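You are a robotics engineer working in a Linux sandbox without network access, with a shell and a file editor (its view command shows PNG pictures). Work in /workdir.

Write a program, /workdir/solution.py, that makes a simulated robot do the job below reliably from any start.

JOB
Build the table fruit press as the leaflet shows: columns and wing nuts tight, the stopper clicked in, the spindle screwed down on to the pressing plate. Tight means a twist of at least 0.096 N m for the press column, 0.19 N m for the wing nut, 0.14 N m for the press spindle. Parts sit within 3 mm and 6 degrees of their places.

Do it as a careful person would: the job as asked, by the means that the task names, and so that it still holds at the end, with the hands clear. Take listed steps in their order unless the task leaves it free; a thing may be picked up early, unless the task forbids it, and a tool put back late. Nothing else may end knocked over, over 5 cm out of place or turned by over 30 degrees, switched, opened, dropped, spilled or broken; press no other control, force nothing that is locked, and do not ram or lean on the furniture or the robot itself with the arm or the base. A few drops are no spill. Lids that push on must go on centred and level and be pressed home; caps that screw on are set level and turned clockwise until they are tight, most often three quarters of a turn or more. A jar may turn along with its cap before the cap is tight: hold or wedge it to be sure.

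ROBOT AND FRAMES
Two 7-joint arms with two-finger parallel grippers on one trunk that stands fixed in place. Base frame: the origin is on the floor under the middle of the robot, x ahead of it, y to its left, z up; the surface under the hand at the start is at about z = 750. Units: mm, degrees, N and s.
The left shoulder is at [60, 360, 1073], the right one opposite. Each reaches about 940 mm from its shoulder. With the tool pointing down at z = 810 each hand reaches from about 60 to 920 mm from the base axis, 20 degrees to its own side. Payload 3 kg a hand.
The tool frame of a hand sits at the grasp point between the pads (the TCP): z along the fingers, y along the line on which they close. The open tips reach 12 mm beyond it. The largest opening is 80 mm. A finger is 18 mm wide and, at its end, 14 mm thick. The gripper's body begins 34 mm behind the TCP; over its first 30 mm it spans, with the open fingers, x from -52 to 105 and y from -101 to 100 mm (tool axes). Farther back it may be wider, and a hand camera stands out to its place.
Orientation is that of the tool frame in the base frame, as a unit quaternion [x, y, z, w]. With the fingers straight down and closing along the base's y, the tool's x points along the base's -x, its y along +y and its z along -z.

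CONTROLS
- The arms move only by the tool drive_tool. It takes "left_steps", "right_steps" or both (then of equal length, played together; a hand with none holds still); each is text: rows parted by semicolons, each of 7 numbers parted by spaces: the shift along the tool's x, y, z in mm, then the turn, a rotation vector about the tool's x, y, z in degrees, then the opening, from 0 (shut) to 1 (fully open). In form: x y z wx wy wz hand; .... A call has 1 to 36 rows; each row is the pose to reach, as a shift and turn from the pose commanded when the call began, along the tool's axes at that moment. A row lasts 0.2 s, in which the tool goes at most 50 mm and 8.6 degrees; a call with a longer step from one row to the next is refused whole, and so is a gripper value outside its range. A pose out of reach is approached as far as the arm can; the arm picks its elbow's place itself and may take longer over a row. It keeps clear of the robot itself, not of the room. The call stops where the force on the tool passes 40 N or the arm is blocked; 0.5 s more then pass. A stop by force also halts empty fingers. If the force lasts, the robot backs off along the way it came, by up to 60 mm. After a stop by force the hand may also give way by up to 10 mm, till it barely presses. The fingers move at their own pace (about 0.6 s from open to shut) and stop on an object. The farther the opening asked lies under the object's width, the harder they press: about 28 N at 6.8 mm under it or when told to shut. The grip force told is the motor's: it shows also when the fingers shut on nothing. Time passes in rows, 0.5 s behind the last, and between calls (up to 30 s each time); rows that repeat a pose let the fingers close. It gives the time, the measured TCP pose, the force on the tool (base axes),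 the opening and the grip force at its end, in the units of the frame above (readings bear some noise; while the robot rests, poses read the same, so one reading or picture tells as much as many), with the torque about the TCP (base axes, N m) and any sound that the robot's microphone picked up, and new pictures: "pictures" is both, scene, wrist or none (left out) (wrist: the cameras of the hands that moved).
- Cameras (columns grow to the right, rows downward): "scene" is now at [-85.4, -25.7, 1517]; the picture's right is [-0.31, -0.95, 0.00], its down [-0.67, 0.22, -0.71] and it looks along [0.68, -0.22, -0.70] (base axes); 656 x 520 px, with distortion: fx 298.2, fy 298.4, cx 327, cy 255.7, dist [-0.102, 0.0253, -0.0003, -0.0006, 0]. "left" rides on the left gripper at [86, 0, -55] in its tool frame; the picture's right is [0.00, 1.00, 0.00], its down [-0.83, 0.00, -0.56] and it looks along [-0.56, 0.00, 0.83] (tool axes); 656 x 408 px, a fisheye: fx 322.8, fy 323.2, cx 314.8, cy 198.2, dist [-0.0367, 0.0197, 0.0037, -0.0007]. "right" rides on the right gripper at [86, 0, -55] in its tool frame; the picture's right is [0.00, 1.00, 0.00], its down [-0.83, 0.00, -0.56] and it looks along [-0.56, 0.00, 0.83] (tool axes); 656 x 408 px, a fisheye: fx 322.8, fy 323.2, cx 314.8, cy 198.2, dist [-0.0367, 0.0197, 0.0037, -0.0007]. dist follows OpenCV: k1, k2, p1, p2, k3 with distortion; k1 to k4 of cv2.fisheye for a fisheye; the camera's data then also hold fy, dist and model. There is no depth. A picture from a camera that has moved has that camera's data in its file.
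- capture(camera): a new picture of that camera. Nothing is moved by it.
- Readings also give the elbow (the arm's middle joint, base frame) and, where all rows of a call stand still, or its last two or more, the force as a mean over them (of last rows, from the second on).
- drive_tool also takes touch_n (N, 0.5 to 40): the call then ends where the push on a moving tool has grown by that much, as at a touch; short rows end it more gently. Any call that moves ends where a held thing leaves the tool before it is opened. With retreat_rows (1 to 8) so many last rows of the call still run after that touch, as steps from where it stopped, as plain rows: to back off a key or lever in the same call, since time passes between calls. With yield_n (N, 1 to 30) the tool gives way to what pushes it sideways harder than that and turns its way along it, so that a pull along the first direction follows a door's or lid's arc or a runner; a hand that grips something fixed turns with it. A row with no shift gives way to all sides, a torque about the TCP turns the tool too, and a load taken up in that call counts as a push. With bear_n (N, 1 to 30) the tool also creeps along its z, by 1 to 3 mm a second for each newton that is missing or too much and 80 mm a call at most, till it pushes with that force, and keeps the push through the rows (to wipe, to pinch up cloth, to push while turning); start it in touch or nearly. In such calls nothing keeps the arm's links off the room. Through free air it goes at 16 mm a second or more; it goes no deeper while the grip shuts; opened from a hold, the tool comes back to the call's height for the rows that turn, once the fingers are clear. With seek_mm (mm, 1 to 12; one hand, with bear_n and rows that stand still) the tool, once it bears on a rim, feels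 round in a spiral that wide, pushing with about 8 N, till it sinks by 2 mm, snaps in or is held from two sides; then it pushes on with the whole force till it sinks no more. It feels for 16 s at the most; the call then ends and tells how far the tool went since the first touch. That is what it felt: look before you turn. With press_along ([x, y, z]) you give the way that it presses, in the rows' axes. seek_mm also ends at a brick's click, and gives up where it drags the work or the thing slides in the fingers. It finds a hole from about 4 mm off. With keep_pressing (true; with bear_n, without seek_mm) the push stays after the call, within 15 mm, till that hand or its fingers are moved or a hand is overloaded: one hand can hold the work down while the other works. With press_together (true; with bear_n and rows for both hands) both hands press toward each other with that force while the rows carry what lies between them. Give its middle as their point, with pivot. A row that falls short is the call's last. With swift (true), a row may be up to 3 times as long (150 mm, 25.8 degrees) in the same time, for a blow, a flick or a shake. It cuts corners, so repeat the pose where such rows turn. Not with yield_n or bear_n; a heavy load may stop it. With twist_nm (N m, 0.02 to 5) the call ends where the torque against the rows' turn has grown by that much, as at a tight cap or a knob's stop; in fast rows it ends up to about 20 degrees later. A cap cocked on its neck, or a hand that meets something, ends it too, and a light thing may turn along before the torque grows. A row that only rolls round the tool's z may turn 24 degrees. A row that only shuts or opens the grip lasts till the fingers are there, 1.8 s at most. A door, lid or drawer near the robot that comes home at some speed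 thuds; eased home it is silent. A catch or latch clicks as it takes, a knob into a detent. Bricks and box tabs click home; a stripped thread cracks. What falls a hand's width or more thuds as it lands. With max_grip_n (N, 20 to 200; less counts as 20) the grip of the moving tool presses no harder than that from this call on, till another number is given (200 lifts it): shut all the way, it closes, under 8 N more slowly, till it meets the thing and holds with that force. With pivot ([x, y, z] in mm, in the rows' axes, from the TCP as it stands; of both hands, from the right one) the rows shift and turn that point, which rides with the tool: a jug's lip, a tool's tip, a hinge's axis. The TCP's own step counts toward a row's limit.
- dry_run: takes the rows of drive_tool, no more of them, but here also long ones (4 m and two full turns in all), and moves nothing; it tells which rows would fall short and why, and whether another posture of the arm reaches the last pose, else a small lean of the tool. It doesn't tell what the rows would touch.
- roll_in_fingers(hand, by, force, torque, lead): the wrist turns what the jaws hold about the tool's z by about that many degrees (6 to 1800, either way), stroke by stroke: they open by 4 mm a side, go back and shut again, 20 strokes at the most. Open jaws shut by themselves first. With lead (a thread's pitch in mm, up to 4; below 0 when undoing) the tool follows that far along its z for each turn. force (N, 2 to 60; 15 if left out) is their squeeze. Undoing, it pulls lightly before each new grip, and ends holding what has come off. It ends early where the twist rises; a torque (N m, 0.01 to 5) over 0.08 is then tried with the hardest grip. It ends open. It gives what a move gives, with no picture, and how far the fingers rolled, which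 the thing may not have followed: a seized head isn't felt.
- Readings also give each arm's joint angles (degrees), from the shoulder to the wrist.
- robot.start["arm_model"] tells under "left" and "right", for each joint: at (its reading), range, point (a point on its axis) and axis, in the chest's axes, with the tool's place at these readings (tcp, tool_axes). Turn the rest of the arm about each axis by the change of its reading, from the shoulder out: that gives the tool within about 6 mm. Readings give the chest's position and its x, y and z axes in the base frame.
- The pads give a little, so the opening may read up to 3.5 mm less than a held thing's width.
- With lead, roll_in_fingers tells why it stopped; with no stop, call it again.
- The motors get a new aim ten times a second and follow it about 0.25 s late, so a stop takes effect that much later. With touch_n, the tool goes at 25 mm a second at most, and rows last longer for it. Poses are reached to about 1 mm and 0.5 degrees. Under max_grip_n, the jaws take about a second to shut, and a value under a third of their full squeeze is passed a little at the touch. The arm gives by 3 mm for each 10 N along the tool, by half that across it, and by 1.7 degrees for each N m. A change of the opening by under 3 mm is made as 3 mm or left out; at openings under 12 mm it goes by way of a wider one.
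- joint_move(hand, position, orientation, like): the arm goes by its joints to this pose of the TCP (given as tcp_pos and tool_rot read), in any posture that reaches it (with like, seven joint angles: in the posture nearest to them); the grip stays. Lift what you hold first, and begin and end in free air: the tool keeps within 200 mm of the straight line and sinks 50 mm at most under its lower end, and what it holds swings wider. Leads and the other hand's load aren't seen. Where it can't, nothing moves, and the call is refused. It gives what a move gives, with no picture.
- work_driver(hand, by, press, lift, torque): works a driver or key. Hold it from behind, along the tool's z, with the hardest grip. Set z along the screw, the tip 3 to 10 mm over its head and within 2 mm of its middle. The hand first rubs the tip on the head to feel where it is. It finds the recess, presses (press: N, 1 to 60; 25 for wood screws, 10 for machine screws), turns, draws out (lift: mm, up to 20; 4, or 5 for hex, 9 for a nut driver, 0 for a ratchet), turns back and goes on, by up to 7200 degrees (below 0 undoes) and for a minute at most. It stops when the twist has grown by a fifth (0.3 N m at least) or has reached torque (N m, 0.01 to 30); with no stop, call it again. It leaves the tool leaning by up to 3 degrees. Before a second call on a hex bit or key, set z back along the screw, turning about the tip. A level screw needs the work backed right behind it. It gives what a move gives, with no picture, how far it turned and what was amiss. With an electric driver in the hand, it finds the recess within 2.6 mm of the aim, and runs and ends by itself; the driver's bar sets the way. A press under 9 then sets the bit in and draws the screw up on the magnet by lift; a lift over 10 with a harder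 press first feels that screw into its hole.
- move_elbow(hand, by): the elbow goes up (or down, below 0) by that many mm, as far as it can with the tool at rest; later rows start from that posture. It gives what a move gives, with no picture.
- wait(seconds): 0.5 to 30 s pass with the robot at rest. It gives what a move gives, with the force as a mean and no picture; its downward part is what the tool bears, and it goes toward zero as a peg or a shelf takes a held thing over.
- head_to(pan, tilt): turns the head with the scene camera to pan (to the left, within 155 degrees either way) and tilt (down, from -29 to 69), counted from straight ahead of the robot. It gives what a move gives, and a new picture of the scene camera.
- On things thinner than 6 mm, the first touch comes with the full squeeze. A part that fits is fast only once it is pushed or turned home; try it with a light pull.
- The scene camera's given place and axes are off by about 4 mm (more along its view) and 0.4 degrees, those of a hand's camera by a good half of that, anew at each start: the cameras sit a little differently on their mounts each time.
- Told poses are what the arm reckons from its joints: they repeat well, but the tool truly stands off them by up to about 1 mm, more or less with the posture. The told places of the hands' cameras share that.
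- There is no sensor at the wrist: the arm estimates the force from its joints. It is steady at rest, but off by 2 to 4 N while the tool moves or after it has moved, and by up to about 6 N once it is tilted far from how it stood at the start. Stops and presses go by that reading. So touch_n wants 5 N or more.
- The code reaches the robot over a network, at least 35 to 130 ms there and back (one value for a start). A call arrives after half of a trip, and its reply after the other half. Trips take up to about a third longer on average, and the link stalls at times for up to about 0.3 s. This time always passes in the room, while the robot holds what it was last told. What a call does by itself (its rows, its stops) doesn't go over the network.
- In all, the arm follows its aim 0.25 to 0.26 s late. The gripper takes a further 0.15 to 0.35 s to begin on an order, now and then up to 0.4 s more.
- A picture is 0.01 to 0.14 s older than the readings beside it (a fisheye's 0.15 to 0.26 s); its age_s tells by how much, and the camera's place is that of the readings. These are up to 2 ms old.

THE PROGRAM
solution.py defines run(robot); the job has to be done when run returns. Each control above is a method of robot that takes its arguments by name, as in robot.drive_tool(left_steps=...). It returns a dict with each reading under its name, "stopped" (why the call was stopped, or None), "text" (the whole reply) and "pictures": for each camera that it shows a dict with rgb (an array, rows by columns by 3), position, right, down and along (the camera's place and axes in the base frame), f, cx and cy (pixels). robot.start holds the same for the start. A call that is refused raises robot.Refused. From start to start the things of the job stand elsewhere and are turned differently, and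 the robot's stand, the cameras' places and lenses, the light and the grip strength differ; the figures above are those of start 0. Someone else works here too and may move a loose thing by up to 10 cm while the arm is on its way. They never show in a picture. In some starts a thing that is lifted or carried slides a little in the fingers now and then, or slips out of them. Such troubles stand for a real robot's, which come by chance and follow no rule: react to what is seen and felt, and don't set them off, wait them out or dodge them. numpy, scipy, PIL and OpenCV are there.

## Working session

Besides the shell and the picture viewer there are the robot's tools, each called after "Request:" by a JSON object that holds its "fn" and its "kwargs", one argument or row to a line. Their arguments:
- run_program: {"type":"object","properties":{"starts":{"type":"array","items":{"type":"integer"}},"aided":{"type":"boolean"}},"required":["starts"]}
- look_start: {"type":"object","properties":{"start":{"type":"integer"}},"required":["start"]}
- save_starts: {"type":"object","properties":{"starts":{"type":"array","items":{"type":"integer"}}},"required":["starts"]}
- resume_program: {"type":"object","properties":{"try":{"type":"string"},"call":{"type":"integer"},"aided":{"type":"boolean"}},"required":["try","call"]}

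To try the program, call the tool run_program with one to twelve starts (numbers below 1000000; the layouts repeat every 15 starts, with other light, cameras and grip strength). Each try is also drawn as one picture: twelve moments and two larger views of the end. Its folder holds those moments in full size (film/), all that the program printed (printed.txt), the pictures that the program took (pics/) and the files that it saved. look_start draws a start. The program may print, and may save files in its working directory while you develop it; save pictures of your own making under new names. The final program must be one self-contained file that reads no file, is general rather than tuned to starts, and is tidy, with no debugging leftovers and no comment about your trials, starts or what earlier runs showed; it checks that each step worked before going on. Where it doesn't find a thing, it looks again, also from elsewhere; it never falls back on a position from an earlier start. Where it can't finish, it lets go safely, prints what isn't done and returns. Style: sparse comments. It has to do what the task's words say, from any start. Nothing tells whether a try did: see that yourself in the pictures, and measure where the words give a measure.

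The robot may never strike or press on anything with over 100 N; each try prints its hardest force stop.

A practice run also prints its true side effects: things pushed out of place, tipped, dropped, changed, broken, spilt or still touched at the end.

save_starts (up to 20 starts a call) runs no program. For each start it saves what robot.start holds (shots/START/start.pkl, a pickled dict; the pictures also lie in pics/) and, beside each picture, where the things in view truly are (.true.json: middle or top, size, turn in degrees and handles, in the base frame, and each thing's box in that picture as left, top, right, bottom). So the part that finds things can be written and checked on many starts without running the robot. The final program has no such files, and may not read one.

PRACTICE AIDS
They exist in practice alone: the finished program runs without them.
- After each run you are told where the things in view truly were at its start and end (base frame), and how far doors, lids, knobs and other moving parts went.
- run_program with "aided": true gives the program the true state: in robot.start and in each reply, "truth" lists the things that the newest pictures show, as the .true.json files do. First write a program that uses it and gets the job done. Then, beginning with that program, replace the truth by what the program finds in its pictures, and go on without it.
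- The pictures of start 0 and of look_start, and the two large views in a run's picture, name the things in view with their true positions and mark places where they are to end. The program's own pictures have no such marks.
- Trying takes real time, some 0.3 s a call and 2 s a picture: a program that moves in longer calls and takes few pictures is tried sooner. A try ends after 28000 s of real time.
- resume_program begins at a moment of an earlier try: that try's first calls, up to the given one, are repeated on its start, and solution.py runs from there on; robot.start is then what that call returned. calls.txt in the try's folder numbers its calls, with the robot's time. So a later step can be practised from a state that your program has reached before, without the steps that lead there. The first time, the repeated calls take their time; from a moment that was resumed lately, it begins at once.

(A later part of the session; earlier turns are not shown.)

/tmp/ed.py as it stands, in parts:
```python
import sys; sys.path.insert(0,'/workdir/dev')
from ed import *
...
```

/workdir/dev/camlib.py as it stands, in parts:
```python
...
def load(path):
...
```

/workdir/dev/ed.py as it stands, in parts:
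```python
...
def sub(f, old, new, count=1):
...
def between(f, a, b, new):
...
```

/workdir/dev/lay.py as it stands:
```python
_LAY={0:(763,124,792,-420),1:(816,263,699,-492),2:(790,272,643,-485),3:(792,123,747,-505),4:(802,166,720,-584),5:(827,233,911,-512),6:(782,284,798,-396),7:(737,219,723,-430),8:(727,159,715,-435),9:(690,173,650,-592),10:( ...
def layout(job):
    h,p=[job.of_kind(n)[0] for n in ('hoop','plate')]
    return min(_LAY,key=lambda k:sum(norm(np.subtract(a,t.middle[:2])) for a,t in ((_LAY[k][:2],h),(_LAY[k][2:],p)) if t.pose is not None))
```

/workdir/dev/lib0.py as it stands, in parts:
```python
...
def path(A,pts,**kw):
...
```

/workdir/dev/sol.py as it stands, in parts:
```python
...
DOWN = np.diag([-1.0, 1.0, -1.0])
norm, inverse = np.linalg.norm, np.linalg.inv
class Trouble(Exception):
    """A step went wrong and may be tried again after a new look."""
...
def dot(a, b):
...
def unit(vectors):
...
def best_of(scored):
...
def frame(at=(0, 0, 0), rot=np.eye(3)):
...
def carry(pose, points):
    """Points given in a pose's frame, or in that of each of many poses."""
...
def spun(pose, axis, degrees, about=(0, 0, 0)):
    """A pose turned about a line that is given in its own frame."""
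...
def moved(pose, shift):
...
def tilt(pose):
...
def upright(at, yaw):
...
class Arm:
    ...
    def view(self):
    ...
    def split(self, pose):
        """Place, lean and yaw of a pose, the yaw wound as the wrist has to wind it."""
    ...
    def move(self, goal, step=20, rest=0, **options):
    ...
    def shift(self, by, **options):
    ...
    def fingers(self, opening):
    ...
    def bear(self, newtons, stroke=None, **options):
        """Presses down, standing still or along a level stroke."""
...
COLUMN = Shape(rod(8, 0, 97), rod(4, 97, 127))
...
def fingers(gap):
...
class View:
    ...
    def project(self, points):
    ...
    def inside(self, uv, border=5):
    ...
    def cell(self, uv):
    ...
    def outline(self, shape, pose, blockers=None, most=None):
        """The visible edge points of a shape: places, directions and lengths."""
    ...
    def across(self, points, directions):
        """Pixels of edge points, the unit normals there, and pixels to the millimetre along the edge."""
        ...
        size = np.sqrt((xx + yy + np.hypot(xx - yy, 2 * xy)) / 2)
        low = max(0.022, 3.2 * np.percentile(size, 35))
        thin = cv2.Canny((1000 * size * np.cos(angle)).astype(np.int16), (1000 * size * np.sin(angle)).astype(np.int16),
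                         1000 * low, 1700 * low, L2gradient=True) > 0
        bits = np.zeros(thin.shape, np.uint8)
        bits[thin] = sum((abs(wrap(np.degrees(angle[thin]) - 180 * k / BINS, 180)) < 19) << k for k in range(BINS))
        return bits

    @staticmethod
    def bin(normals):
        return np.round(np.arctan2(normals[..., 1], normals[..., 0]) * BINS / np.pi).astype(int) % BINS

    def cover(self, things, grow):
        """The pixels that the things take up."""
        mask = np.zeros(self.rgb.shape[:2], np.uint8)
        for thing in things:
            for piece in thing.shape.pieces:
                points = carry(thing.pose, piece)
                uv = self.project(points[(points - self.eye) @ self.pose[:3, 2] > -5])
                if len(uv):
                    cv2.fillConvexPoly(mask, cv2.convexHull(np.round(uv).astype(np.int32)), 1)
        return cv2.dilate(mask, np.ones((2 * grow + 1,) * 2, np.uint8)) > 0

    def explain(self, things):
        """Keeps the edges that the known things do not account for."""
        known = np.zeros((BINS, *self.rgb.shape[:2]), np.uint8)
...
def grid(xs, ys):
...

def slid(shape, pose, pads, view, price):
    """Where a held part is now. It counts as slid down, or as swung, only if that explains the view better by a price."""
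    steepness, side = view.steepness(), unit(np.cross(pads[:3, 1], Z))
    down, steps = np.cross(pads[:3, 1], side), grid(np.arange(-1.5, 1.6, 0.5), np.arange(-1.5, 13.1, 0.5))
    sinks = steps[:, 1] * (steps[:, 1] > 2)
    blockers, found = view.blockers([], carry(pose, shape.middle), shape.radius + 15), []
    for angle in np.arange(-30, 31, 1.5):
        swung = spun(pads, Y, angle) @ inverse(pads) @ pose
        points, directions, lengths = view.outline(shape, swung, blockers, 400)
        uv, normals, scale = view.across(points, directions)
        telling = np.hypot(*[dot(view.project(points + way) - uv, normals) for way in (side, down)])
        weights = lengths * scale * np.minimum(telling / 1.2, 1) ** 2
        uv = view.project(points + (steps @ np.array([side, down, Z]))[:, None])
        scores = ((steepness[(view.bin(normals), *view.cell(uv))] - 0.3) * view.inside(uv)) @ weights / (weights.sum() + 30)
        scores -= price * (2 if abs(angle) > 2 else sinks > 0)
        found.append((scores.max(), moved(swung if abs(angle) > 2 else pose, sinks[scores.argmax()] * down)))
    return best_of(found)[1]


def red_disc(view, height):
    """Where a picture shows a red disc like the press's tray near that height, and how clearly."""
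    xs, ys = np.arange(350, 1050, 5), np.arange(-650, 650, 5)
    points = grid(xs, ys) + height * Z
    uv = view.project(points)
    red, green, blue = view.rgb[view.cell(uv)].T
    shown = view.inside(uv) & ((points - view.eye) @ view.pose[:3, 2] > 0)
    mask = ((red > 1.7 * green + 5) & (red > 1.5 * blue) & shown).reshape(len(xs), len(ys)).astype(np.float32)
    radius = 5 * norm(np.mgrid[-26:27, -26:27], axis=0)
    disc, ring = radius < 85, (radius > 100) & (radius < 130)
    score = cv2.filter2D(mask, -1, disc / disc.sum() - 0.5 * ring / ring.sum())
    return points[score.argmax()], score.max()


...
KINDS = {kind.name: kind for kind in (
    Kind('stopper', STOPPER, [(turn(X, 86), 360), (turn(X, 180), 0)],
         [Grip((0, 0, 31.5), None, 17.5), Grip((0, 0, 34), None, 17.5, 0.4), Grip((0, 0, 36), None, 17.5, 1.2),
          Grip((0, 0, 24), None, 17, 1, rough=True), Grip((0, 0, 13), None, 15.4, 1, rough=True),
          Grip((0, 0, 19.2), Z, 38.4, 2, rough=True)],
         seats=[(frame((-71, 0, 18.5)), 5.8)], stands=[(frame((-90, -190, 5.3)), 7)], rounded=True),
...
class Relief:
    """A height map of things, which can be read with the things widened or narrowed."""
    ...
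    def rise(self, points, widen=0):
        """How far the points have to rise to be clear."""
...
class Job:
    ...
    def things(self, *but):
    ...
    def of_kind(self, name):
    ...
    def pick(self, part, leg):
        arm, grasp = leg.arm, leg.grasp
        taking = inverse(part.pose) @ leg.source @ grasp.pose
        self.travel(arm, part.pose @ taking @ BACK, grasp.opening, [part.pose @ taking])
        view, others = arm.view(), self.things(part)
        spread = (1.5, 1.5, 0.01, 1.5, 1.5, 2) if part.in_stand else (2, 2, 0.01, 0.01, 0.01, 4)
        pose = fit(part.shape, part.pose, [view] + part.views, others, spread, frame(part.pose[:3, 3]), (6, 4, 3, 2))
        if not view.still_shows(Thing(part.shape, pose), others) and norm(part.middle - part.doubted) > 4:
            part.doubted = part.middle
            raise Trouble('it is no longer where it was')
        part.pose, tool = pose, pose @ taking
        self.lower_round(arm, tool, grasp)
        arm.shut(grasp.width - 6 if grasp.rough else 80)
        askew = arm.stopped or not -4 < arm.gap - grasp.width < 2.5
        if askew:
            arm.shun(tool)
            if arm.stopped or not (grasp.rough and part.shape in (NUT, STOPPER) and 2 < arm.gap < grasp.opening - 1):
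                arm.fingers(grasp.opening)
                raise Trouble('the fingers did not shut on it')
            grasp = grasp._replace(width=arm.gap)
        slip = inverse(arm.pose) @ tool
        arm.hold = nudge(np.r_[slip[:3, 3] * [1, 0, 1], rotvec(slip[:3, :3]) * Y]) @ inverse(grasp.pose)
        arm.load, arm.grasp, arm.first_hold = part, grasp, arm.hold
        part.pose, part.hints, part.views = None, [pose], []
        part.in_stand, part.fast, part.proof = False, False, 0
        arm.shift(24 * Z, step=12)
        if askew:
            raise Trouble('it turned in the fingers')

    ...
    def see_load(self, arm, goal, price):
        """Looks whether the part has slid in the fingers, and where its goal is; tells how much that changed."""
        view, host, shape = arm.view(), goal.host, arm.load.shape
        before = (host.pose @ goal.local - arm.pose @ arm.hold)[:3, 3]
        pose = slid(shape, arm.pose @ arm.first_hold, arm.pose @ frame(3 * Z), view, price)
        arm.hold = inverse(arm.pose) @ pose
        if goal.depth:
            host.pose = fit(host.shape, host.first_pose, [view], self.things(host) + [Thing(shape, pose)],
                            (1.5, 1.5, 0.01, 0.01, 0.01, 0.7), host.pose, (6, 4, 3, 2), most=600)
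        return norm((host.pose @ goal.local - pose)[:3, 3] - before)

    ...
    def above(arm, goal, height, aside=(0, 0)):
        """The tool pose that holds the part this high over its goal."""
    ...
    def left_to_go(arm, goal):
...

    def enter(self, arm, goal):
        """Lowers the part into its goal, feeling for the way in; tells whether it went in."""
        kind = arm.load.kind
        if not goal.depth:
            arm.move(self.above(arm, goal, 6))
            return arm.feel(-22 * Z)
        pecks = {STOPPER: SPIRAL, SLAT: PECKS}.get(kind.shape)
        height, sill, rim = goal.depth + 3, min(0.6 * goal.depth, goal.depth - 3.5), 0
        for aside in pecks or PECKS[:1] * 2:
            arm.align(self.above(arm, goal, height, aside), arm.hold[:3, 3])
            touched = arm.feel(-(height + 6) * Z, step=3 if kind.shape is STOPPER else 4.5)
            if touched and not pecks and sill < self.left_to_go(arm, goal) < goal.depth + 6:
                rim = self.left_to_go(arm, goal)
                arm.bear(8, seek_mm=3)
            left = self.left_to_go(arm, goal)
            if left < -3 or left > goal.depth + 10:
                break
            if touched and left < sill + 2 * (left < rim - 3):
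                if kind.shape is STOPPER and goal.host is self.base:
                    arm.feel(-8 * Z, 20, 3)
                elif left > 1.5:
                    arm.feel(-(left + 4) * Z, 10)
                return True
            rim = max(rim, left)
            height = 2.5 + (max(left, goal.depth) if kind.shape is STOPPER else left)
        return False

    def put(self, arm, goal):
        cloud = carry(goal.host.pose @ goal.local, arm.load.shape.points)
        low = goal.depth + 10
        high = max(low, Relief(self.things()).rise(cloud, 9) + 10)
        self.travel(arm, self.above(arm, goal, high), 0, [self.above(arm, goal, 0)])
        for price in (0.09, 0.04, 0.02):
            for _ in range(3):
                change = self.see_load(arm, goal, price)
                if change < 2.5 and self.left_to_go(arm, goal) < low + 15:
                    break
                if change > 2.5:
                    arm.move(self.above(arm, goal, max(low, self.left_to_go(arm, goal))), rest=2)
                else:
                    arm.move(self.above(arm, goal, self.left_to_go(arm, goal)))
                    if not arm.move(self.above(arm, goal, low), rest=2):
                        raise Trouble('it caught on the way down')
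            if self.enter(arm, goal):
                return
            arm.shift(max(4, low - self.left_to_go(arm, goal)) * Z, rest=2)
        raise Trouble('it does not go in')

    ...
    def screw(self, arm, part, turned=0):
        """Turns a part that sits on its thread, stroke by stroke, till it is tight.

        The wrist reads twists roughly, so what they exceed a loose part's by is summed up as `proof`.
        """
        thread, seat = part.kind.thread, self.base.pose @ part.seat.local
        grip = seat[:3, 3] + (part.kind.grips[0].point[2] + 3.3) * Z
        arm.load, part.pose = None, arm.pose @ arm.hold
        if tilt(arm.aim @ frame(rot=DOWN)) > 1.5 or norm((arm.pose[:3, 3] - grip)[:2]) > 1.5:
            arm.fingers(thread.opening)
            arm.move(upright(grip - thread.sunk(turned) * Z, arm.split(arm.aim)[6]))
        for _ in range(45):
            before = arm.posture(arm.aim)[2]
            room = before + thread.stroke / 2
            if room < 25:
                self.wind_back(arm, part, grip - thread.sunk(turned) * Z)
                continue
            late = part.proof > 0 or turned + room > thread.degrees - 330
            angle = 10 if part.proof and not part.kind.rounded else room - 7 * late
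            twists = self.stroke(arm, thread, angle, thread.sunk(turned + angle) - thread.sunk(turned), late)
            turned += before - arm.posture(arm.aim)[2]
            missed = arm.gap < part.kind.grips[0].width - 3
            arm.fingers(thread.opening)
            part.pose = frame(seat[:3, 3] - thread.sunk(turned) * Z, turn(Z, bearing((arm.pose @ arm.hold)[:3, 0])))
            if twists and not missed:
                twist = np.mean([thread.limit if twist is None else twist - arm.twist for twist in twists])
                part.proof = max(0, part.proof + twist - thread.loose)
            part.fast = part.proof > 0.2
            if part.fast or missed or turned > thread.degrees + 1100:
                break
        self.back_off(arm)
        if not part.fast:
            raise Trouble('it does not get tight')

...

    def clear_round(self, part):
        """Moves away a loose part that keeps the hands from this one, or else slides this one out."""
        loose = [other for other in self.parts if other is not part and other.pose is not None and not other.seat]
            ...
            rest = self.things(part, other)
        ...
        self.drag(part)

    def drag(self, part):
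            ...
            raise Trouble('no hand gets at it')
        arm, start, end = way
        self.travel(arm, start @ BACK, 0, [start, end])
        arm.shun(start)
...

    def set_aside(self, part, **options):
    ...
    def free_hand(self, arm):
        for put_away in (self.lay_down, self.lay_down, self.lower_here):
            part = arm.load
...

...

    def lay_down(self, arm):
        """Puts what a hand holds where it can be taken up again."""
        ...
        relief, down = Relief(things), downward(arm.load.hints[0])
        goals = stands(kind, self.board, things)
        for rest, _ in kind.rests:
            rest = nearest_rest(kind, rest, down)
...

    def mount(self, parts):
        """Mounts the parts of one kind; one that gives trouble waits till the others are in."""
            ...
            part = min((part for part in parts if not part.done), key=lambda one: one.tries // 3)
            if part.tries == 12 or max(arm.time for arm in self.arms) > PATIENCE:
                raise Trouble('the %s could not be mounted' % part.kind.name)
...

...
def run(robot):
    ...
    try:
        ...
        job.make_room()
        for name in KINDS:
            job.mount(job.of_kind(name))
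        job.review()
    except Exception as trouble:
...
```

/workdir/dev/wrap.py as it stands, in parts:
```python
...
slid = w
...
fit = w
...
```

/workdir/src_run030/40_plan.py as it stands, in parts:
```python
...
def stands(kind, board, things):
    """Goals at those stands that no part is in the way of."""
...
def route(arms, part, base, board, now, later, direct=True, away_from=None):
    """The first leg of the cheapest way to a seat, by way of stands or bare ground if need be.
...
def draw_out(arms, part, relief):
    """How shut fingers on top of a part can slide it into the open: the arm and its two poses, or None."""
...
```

```bash
cd /workdir; cat > /tmp/e.py <<'EOF'
import sys; sys.path.insert(0,'/workdir/dev')
from ed import *
between(V,'def slid(','def red_disc','''def slid(shape, pose, pads, view, things, sinks, price):
    """Where a held part is now. It counts as sunk, shifted or swung only if that explains the view better by a price."""
    steepness, side = view.steepness(), unit(np.cross(pads[:3, 1], Z))
    down = np.cross(pads[:3, 1], side)
    blockers, found = view.blockers(things, carry(pose, shape.middle), shape.radius + 15), []
    for angle in (0, *np.arange(3, 31, 1.5), *-np.arange(3, 31, 1.5)):
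        swung = spun(pads, Y, angle) @ inverse(pads) @ pose
        points, directions, lengths = view.outline(shape, swung, blockers, 400)
        uv, normals, scale = view.across(points, directions)
        telling = np.hypot(*[dot(view.project(points + way) - uv, normals) for way in (side, down)])
        weights = lengths * scale * np.minimum(telling / 1.2, 1) ** 2
        steps = grid(np.arange(-1.5, 1.6, 0.5) if angle else np.arange(-6, 6.1, 0.5), sinks)
        uv = view.project(points + (steps @ np.array([side, down, Z]))[:, None])
        scores = ((steepness[(view.bin(normals), *view.cell(uv))] - 0.3) * view.inside(uv)) @ weights / (weights.sum() + 30)
        aside, sunk = (steps * (abs(steps) > 2)).T[:2]
        scores -= price * (sunk > 0) + (price + 0.06) * (aside != 0) + (price + 0.1) * (angle != 0)
        best = scores.argmax()
        found.append((scores[best], moved(swung, 0.75 * aside[best] * side + sunk[best] * down)))
    return best_of(found)[1]


''')
sub(J,'''        spread = (1.5, 1.5, 0.01, 1.5, 1.5, 2) if part.in_stand else (2, 2, 0.01, 0.01, 0.01, 4)
        pose = fit(part.shape, part.pose, [view] + part.views, others, spread, frame(part.pose[:3, 3]), (6, 4, 3, 2))
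''','''        spread = (1.5, 1.5, 0.01, 1.5, 1.5, 2) if part.in_stand else (2, 2, 0.01, 0.01, 0.01, 4)
        reaches = (14, 10, 7, 4, 3, 2) if part.in_stand else (6, 4, 3, 2)
        pose = fit(part.shape, part.pose, [view] + part.views, others, spread, frame(part.pose[:3, 3]), reaches)
''')
sub(J,'''        pose = slid(shape, arm.pose @ arm.first_hold, arm.pose @ frame(3 * Z), view, price)
''','''        by_its_stud = shape is COLUMN and arm.gap < 12
        sinks = np.arange(7, 38, 0.5) if by_its_stud else np.arange(-1.5, 13.1, 0.5)
        pose = slid(shape, arm.pose @ arm.first_hold, arm.pose @ frame(3 * Z), view, self.things(), sinks, price)
''')
sub(J,'''                rim = self.left_to_go(arm, goal)
                arm.bear(8, seek_mm=3)
''','''                rim = self.left_to_go(arm, goal)
                self.seek(arm)
''')
sub(J,'''    def enter(self, arm, goal):''','''    @staticmethod
    def seek(arm):
        """Feels round for the way in; where it finds it tells how the part lies in the fingers."""
        before = arm.pose
        arm.bear(8, seek_mm=3)
        back = (before - arm.pose)[:3, 3]
        if back[2] > 3:
            arm.first_hold = inverse(before) @ moved(before @ arm.first_hold, back * [1, 1, 0])

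    def enter(self, arm, goal):''')
sub(J,'''        high = max(low, Relief(self.things()).rise(cloud, 9) + 10)
''','''        high = max(low, Relief(self.things()).rise(cloud, 9) + 10) + 25 * (arm.load.shape is COLUMN)
''')
sub(J,'''        for price in (0.09, 0.04, 0.02):
            for _ in range(3):''','''        for price, slack in ((0.09, 4.5), (0.04, 4.5), (0.02, np.inf)):
            for _ in range(4):''')
sub(J,'''            if self.enter(arm, goal):
                return
            arm.shift(max(4, low - self.left_to_go(arm, goal)) * Z, rest=2)
''','''            if self.enter(arm, goal) and (not goal.depth or self.left_to_go(arm, goal) < slack):
                return
            back = self.above(arm, goal, max(low, self.left_to_go(arm, goal) + 4))
            arm.move(moved(back, (arm.aim - back)[:3, 3] * [1, 1, 0]), rest=2)
''')
sub(J,'''        if tilt(arm.aim @ frame(rot=DOWN)) > 1.5 or norm((arm.pose[:3, 3] - grip)[:2]) > 1.5:
            arm.fingers(thread.opening)
            arm.move(upright(grip - thread.sunk(turned) * Z, arm.split(arm.aim)[6]))
''','''        off = arm.pose[:3, 3] - grip + thread.sunk(turned) * Z
        if tilt(arm.aim @ frame(rot=DOWN)) > 1.5 or norm(off[:2]) > 1.5 or off[2] > 4:
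            arm.fingers(thread.opening)
            arm.move(upright(grip - thread.sunk(turned) * Z, arm.split(arm.aim)[6]))
''')
sub(J,'''            part.fast = part.proof > 0.2
''','''            part.fast = part.proof > (0.8 if part.kind.rounded and turned < thread.degrees else 0.2)
''')
sub(J,'''        The wrist reads twists roughly, so what they exceed a loose part's by is summed up as `proof`.
''','''        The wrist reads twists roughly, so what they exceed a loose part's by is summed up as `proof`.
        A smooth part, which only slips when it is overturned, needs more of that until it has had all its turns.
''')
between(J,'    def clear_round(','        arm, start, end = way','''    def within_reach(self, part, *gone):
        rest = self.things(part, *gone)
        return route(self.arms, part, self.base, self.board, rest, rest)

    def clear_round(self, part):
        """Moves away a loose part that keeps the hands from this one, or slides this one out, or opens the ring of slats."""
        loose = [other for other in self.parts if other is not part and other.pose is not None and not other.seat]
        for other in sorted(loose, key=lambda one: norm(one.middle - part.middle) - one.shape.radius)[:4]:
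            if self.within_reach(part, other):
                return self.set_aside(other, away_from=part.middle)
        way = draw_out(self.arms, part, Relief(self.things(part)))
        self.drag(part, *way) if way else self.open_ring(part)

    def open_ring(self, part):
        """Takes out as few slats as give a hand room to get at a part, and moves that part."""
        slats = [slat for slat in self.of_kind('slat') if slat.done and not self.of_kind('hoop')[0].seat]
        if not slats or not self.within_reach(part, *slats):
            raise Trouble('no hand gets at it')
        for slat in sorted(slats, key=lambda one: norm(one.middle - part.middle)):
            if self.within_reach(part, *(one for one in slats if one is not slat)):
                slats.remove(slat)
        for slat in slats:
            slat.seat, slat.done, slat.in_stand = None, False, True
            self.set_aside(slat)
        self.set_aside(part)

    def drag(self, part, arm, start, end):
''')
sub(J,'        arm, start, end = way\n','')
sub(J,'''        for put_away in (self.lay_down, self.lay_down, self.lower_here):''','''        for put_away in (self.lay_down, functools.partial(self.lay_down, in_stand=False), self.lower_here):''')
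sub(J,'def lay_down(self, arm):','def lay_down(self, arm, in_stand=True):')
sub(J,'''        goals = stands(kind, self.board, things)
        for rest''','''        goals = stands(kind, self.board, things) if in_stand else []
        for rest''')
between(J,'    def mount(','            if part.tries == 12','''    def mount(self):
        """Mounts the parts kind by kind; one that gives trouble waits till the others of its kind are in."""
        while todo := [part for part in self.parts if not part.done]:
            part = min((part for part in todo if part.kind is todo[0].kind), key=lambda one: one.tries // 3)
''')
sub(J,'''        for name in KINDS:
            job.mount(job.of_kind(name))
''','''        job.mount()
''')
EOF
python3 /tmp/e.py; sed -n 260,330p src/40_plan.py; grep -n "mount\|slid\|drag\|clear_round" dev/wrap.py dev/mock.py dev/t50.py dev/mkres.py | cut -c1-220; python3 --version
```

```text
        if best and best.cost < 10 + 2.5 * relays:
            break
        goals = []
    return best


def slides(arms, part, relief):
    """The shifts by which a part can slide to where a hand gets at it, each with its cost; the best first."""
    points, lying = carry(part.pose, part.shape.points[::3]), rested(part.kind, part.pose, relief)
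    options, found, ends = grasps(part.kind, tuple(downward(lying).round(3))), [], []
    for angle, far in itertools.product(range(0, 360, 15), (20, 30, 45, 65, 90, 130)):
        shift = far * heading(bearing(part.pose[:3, 2]) + angle)
        rises = relief.rise(points + np.linspace(0, 1, 14)[:, None, None] * shift, -1)
        end = carry(moved(lying, shift), part.shape.points[::3])
        rolls = part.shape in (COLUMN, STOPPER, SPINDLE) and tilt(part.pose) > 45 and abs(wrap(angle, 180)) > 30
        if rises.max() < max(rises[0], 0) + 2 and relief.height(end, -6).all():
            uneven, by_edge = np.ptp(relief.height(end)) > 1, not relief.height(end, -60).all()
            found.append((abs(far - 60) / 50 + 3 * rolls + 2 * uneven + 6 * by_edge, shift))
            ends.append(moved(lying, shift + relief.rise(end, -1) * Z))
    if not found or not options:
        return []
    tables = np.array([prices(arm, options, np.array(ends), True, relief, 30) for arm in arms])
    grips = (tables + [[option.cost] for option in options]).min((0, 1))
    return sorted(((cost + grip, shift) for (cost, shift), grip in zip(found, grips) if grip < np.inf), key=lambda one: one[0])


def draw_out(arms, part, relief):
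    """How shut fingers on top of a part can slide it into the open: the arm and its two poses, or None."""
    tops, tools, found = part.middle + grid(*[np.arange(-24, 25, 2)] * 2), [], [(np.inf, None)]
    tops[:, 2] = Relief([part]).height(tops, -1)
    top = tops[np.argmax(tops[:, 2] - 0.5 * norm((tops - part.middle)[:, :2], axis=1))]
    for yaw, lean, way in itertools.product(range(0, 360, 15), (0, 12, 24, 36, 48), (X, -X, Y, -Y)):
        rot = turn(Z, yaw) @ DOWN @ turn(way, lean)
        tools.append(frame(top - rot @ (np.sign(-rot[2].round(3)) * (9, 14, 12)), rot))
    checks = [(tips(0), 1, 0.5, np.inf), (BODY, 9, 5, np.inf), (carry(BACK, BODY), 9, 5, np.inf), (BODY[::3], 18, 12, 0.6)]
    for (cost, shift), arm in itertools.product(slides(arms, part, relief)[:25], arms):
        for share in np.linspace(0, 1, 5):
            way = frame(share * shift) @ tools
            cost = charge(cost + strain(arm, way, relief) / 5, way, relief, checks)
        found.append((cost.min(), (arm, tools[cost.argmin()], way[cost.argmin()])))
    return min(found, key=lambda one: one[0])[1]


def viewpoint(arm, target, distance, relief, earlier):
    """The best pose, and its cost, from which the hand's camera sees a point other than as in the earlier views."""
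    tools, costs = [], []
    for yaw, lean, farther in itertools.product(range(0, 360, 15), (0, 17, 34), (1, 1.2, 1.5)):
        rot = turn(Z, yaw) @ turn(Y, lean) @ DOWN
        along = rot @ LENS[:3, 2]
        tools.append(frame(target - farther * distance * along - rot @ LENS[:3, 3], rot))
        angles = [norm(between(unit(target - view.eye), along)) for view in earlier]
        costs.append(4 * (farther - 1) + 4 * sum(max(0, 1 - angle / 50) + (angle < 8) for angle in angles))
    tools = np.array(tools)
    costs += strain(arm, tools, relief) + abs(arm.posture(tools)[2] - arm.posture(arm.aim)[2]) / 250
    costs += 3 * ~sight(relief, np.tile(target + 4 * Z, (len(tools), 1)), tools)
    costs = charge(costs, tools, relief, [(np.r_[tips(80), BODY][::2], 22, 18, np.inf)])
    return costs.min(), tools[costs.argmin()]


def overpass(arm, start, goal, relief, points):
    """The two corners of a way up, across and down that keeps the points clear of things."""
    level = max(start[2, 3], goal[2, 3])
    poses = np.array([at_height(start, level)] + arm.steps(at_height(start, level), [at_height(goal, level)], 20, 8))
    cloud = carry(poses, points)
    rise = max(0, relief.rise(cloud, 22).max() + 18, crowding(arm.posture(poses)[3], relief, 35).max() + 25)
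    if norm((goal - start)[:2, 3]) > 60:
        rise = max(rise, 868 - cloud[..., 2].min())
    return [arm.in_reach(at_height(pose, level + rise)) for pose in (start, goal)]
dev/wrap.py:46:_view, _slid, _locate, _fit, _agree, _still, _insp = Arm.view, slid, locate, fit, agreement, View.still_shows, Job.inspect
dev/wrap.py:49:def w(shape, pose, pads, view, price): r = _slid(shape, pose, pads, view, price); _ev('see_load', shape, [view], [], pose, r, price); return r
dev/wrap.py:50:slid = w
dev/wrap.py:72:        log('>', name, *[x.kind.name for x in (a[0][:1] if name == 'mount' else a) if isinstance(x, Part)]); r = f(s, *a, **k)
dev/wrap.py:81:for _n in 'take_stock make_room mount advance find plan pick put enter confirm screw screw_on click_in clear_round drag make_ready set_aside lay_down review'.split(): _trace(_n)
dev/mock.py:116:    sol.fit=lambda shape,pose,*a,**k:true(shape,pose); sol.slid=lambda shape,pose,*a:pose; sol.View.still_shows=lambda *a:True
dev/mock.py:117:    sol.slide=lambda shape,poses,*a:true(shape,poses[0]); sol.agreement=lambda *a:.5; sol.find_fingers=lambda v:0
dev/t50.py:1:"""stuck cases of the Monte Carlo: can they be dragged?"""
dev/t50.py:16:        print(s,'NONE %.0fs'%t,'slides',len(slides(j.arms,part,Relief(now))),'without like ones:',bool(w2),bool(route(j.arms,part,j.base,j.board,few,few)),flush=True)
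Python 3.13.15
```

```bash
cd /workdir; cat dev/wrap.py; cat build.sh mk.sh; wc -l src/*
```

```text
# ======================= development wrapper (not part of the final program)
import sys as _sys, resource as _rs, pickle as _pk, time as _tm, traceback as _tb
np.set_printoptions(suppress=True, precision=1, linewidth=200)
_LOG = open('log.txt', 'w', buffering=1); _EV = []; _S = dict(n=0, t=0, t0=_tm.time(), truth=None)
_NAMES = {id(v): k for k, v in list(globals().items()) if isinstance(v, Shape)}
def log(*a): _LOG.write('%4d %6.1f ' % (_S['n'], _S['t']) + ' '.join(str(x) for x in a) + '\n')
_print = print
def print(*a):
    log('PRINT', *a); _print(int(_S['t']), *a); e = _sys.exc_info()[1]
    if e and not isinstance(e, (Trouble, _Cap)): log(_tb.format_exc())
class _Cap(BaseException): pass
class _Proxy:
    def __init__(s, r): s.r, s.start, s.Refused = r, r.start, r.Refused
    def __getattr__(s, name):
        def call(**kw):
            if _S['t'] > CAP: raise _Cap()
            who = [f.name for f in _tb.extract_stack()[:-1] if f.name not in ('drive', 'move', 'shift', 'w', '<module>')][-2:]
            try: r = getattr(s.r, name)(**kw)
            except s.Refused as e: _S['n'] += 1; log('  REFUSED', name, who, e, str(kw)[:600]); raise
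            _S['n'] += 1; _S['t'] = r.get('time', _S['t'])
            side = 'left' if 'left_steps' in kw or 'left' in (kw.get('hand'), kw.get('camera')) else 'right'
            if name == 'capture': _S['truth'] = r.get('truth'); log('  .capture', side)
            elif name == 'dry_run': log('  .dry', side, r['text'][:230])
            else:
                q = frame(r[side + '_tcp_pos'], Rotation.from_quat(r[side + '_tool_rot']).as_matrix()); a = _S['job'].arms[side == 'left']
                sp = a.split(q); rows = kw.get(side + '_steps', '').count(';') + 1
                log('  .%s %s/%s n%d' % (side[0], *who, rows), sp[:3], 'L%.0f Y%.0f' % (norm(sp[3:6]), sp[6]), 'g%.1f' % r[side + '_finger_gap'], 'F', np.array(r[side + '_ft_force']).round(), 'T%.2f' % r[side + '_ft_torque'][2],
                    'q', [int(x) for x in r[side + '_joint angles']], (r['stopped'] or '')[:110], r.get('heard') or '', r.get('fingers rolled') or '')
                more = [l for l in r['text'].split('\n') if not l.startswith(('time', 'left', 'right', 'chest', 'head', 'stopped', 'heard', 'stops so far'))]
                if more and not r['stopped']: log('  TEXT', ' / '.join(more)[:200])
            return r
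        return call
def _pp(p): return 'None' if p is None else '%s t%.1f y%.0f' % (p[:3, 3], tilt(p), bearing(p[:3, 0]))
def _true(shape, pose):
    nm = _NAMES[id(shape)].lower(); c = carry(pose, shape.middle)
    ts = [t for t in _S['truth'] or [] if nm in t['name'] and norm(t['centre'] - c) < 150]
    if not ts: return ''
    t = min(ts, key=lambda t: norm(t['centre'] - c)); return '| est-true %s tilt %s' % (c - t['centre'], t['tilt'])
def _ev(tag, shape, views, things, p0, p1, score):
    _EV.append(dict(tag=tag, n=_S['n'], shape=_NAMES[id(shape)], views=[(getattr(v, 'n', 0), getattr(v, 'side', 'scene'), v.pose, v.gap) for v in views],
                    things=[(_NAMES[id(t.shape)], t.pose) for t in things], p0=p0, p1=p1, score=score))
    log('EV%d' % (len(_EV) - 1), tag, _NAMES[id(shape)], '%.2f' % score, _pp(p1), '' if p0 is None or p1 is None else 'd%s r%s' % ((p1 - p0)[:3, 3], rotvec(p1[:3, :3] @ p0[:3, :3].T)), '' if p1 is None else _true(shape, p1))
def _caller(): return [f.name for f in _tb.extract_stack() if f.name != 'w'][-2]
_view, _slid, _locate, _fit, _agree, _still, _insp = Arm.view, slid, locate, fit, agreement, View.still_shows, Job.inspect
def w(s): v = _view(s); v.n, v.side = _S['n'], s.side; return v
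Arm.view = w
def w(shape, pose, pads, view, price): r = _slid(shape, pose, pads, view, price); _ev('see_load', shape, [view], [], pose, r, price); return r
slid = w
def w(s, t, o): r = _still(s, t, o); log('still', r); return r
View.still_shows = w
def w(s, part, views):
    p0 = part.pose; _S['ag'] = []; r = _insp(s, part, views); _ev('inspect', part.shape, views, s.things(part), p0, part.pose, max(_S['ag'], default=0)); return r
Job.inspect = w
def w(kind, views, things, *a): r = _locate(kind, views, things, *a); _ev(_caller(), kind.shape, views, things, None, r[1], r[0]); return r
locate = w
def w(shape, pose, views, things, *a, **k):
    r = _fit(shape, pose, views, things, *a, **k); c = _caller()
    if c not in ('inspect', 'settle', '<listcomp>'): _ev('fit:' + c, shape, views, things, pose, r, 0)
    return r
fit = w
def w(*a):
    r = _agree(*a); c = _caller()
    if c == 'measure_base': log('agreement %.2f' % r)
    _S.setdefault('ag', []).append(r)
    return r
agreement = w
def _trace(name):
    f = getattr(Job, name)
    def w(s, *a, **k):
        log('>', name, *[x.kind.name for x in (a[0][:1] if name == 'mount' else a) if isinstance(x, Part)]); r = f(s, *a, **k)
        if name == 'plan' and r:
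            a, b = [r.arm.split(p @ r.grasp.pose) for p in (r.source, r.goal.host.pose @ r.goal.local)]
            log('LEG %s c%.1f %s %s L%.0f Y%.0f -> %s%s L%.0f Y%.0f grip%s w%.1f short%s' % (r.arm.side, r.cost, 'R' if r.grasp.rough else '', a[:3], norm(a[3:6]), a[6], 'seat' if r.goal.host is s.base else 'stand' if r.goal.depth else 'spot', b[:3], norm(b[3:6]), b[6], r.grasp.pose[:3, 3], r.grasp.width, r.grasp.short))
        if name in ('enter', 'confirm'): log('<', name, r, '' if name != 'enter' else 'left %.1f' % s.left_to_go(*a))
        if name == 'take_stock': log('lens', [(x.lens[:3, 3], rotvec(x.lens[:3, :3])) for x in s.arms])
        if name in ('advance', 'take_stock'): _pk.dump(_EV, open('events.pkl', 'wb')); log('real', int(_tm.time() - _S['t0']), 'cpu', int(_tm.process_time()), 'MB', _rs.getrusage(0).ru_maxrss // 1024)
        return r
    setattr(Job, name, w)
for _n in 'take_stock make_room mount advance find plan pick put enter confirm screw screw_on click_in clear_round drag make_ready set_aside lay_down review'.split(): _trace(_n)
_init = Job.__init__
def w(s, r): _S['job'] = s; _init(s, r)
Job.__init__ = w
def stage(job, part):
    ready = []
    def step(part):
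        job.make_ready(part)
        leg = job.plan(part)
        if not leg or leg.goal.host is job.base: ready.append(1)
        else: job.transfer(part, leg)
    for _ in range(6):
        if not ready: job.attempt(step, part)
_run = run
def run(robot):
    try: (script or _run)(_Proxy(robot))
    except _Cap: print('time cap')
    except Exception: log(_tb.format_exc()); print(_tb.format_exc()[-500:])
    _pk.dump(_EV, open('events.pkl', 'wb'))
CAP, script = 1700, None
#!/bin/sh
cd /workdir; cat src/[0-9]*.py > dev/sol.py
#!/bin/sh
# usage: mk.sh [script]  -> solution.py with the dev wrapper
cd /workdir; sh build.sh; cat dev/sol.py dev/wrap.py dev/lay.py $1 > solution.py; python3 -c "import solution"; rm -f log.txt
   298 src/10_motion.py
   144 src/20_shapes.py
   341 src/30_vision.py
   280 src/35_world.py
   327 src/40_plan.py
   708 src/50_job.py
  2098 total
```

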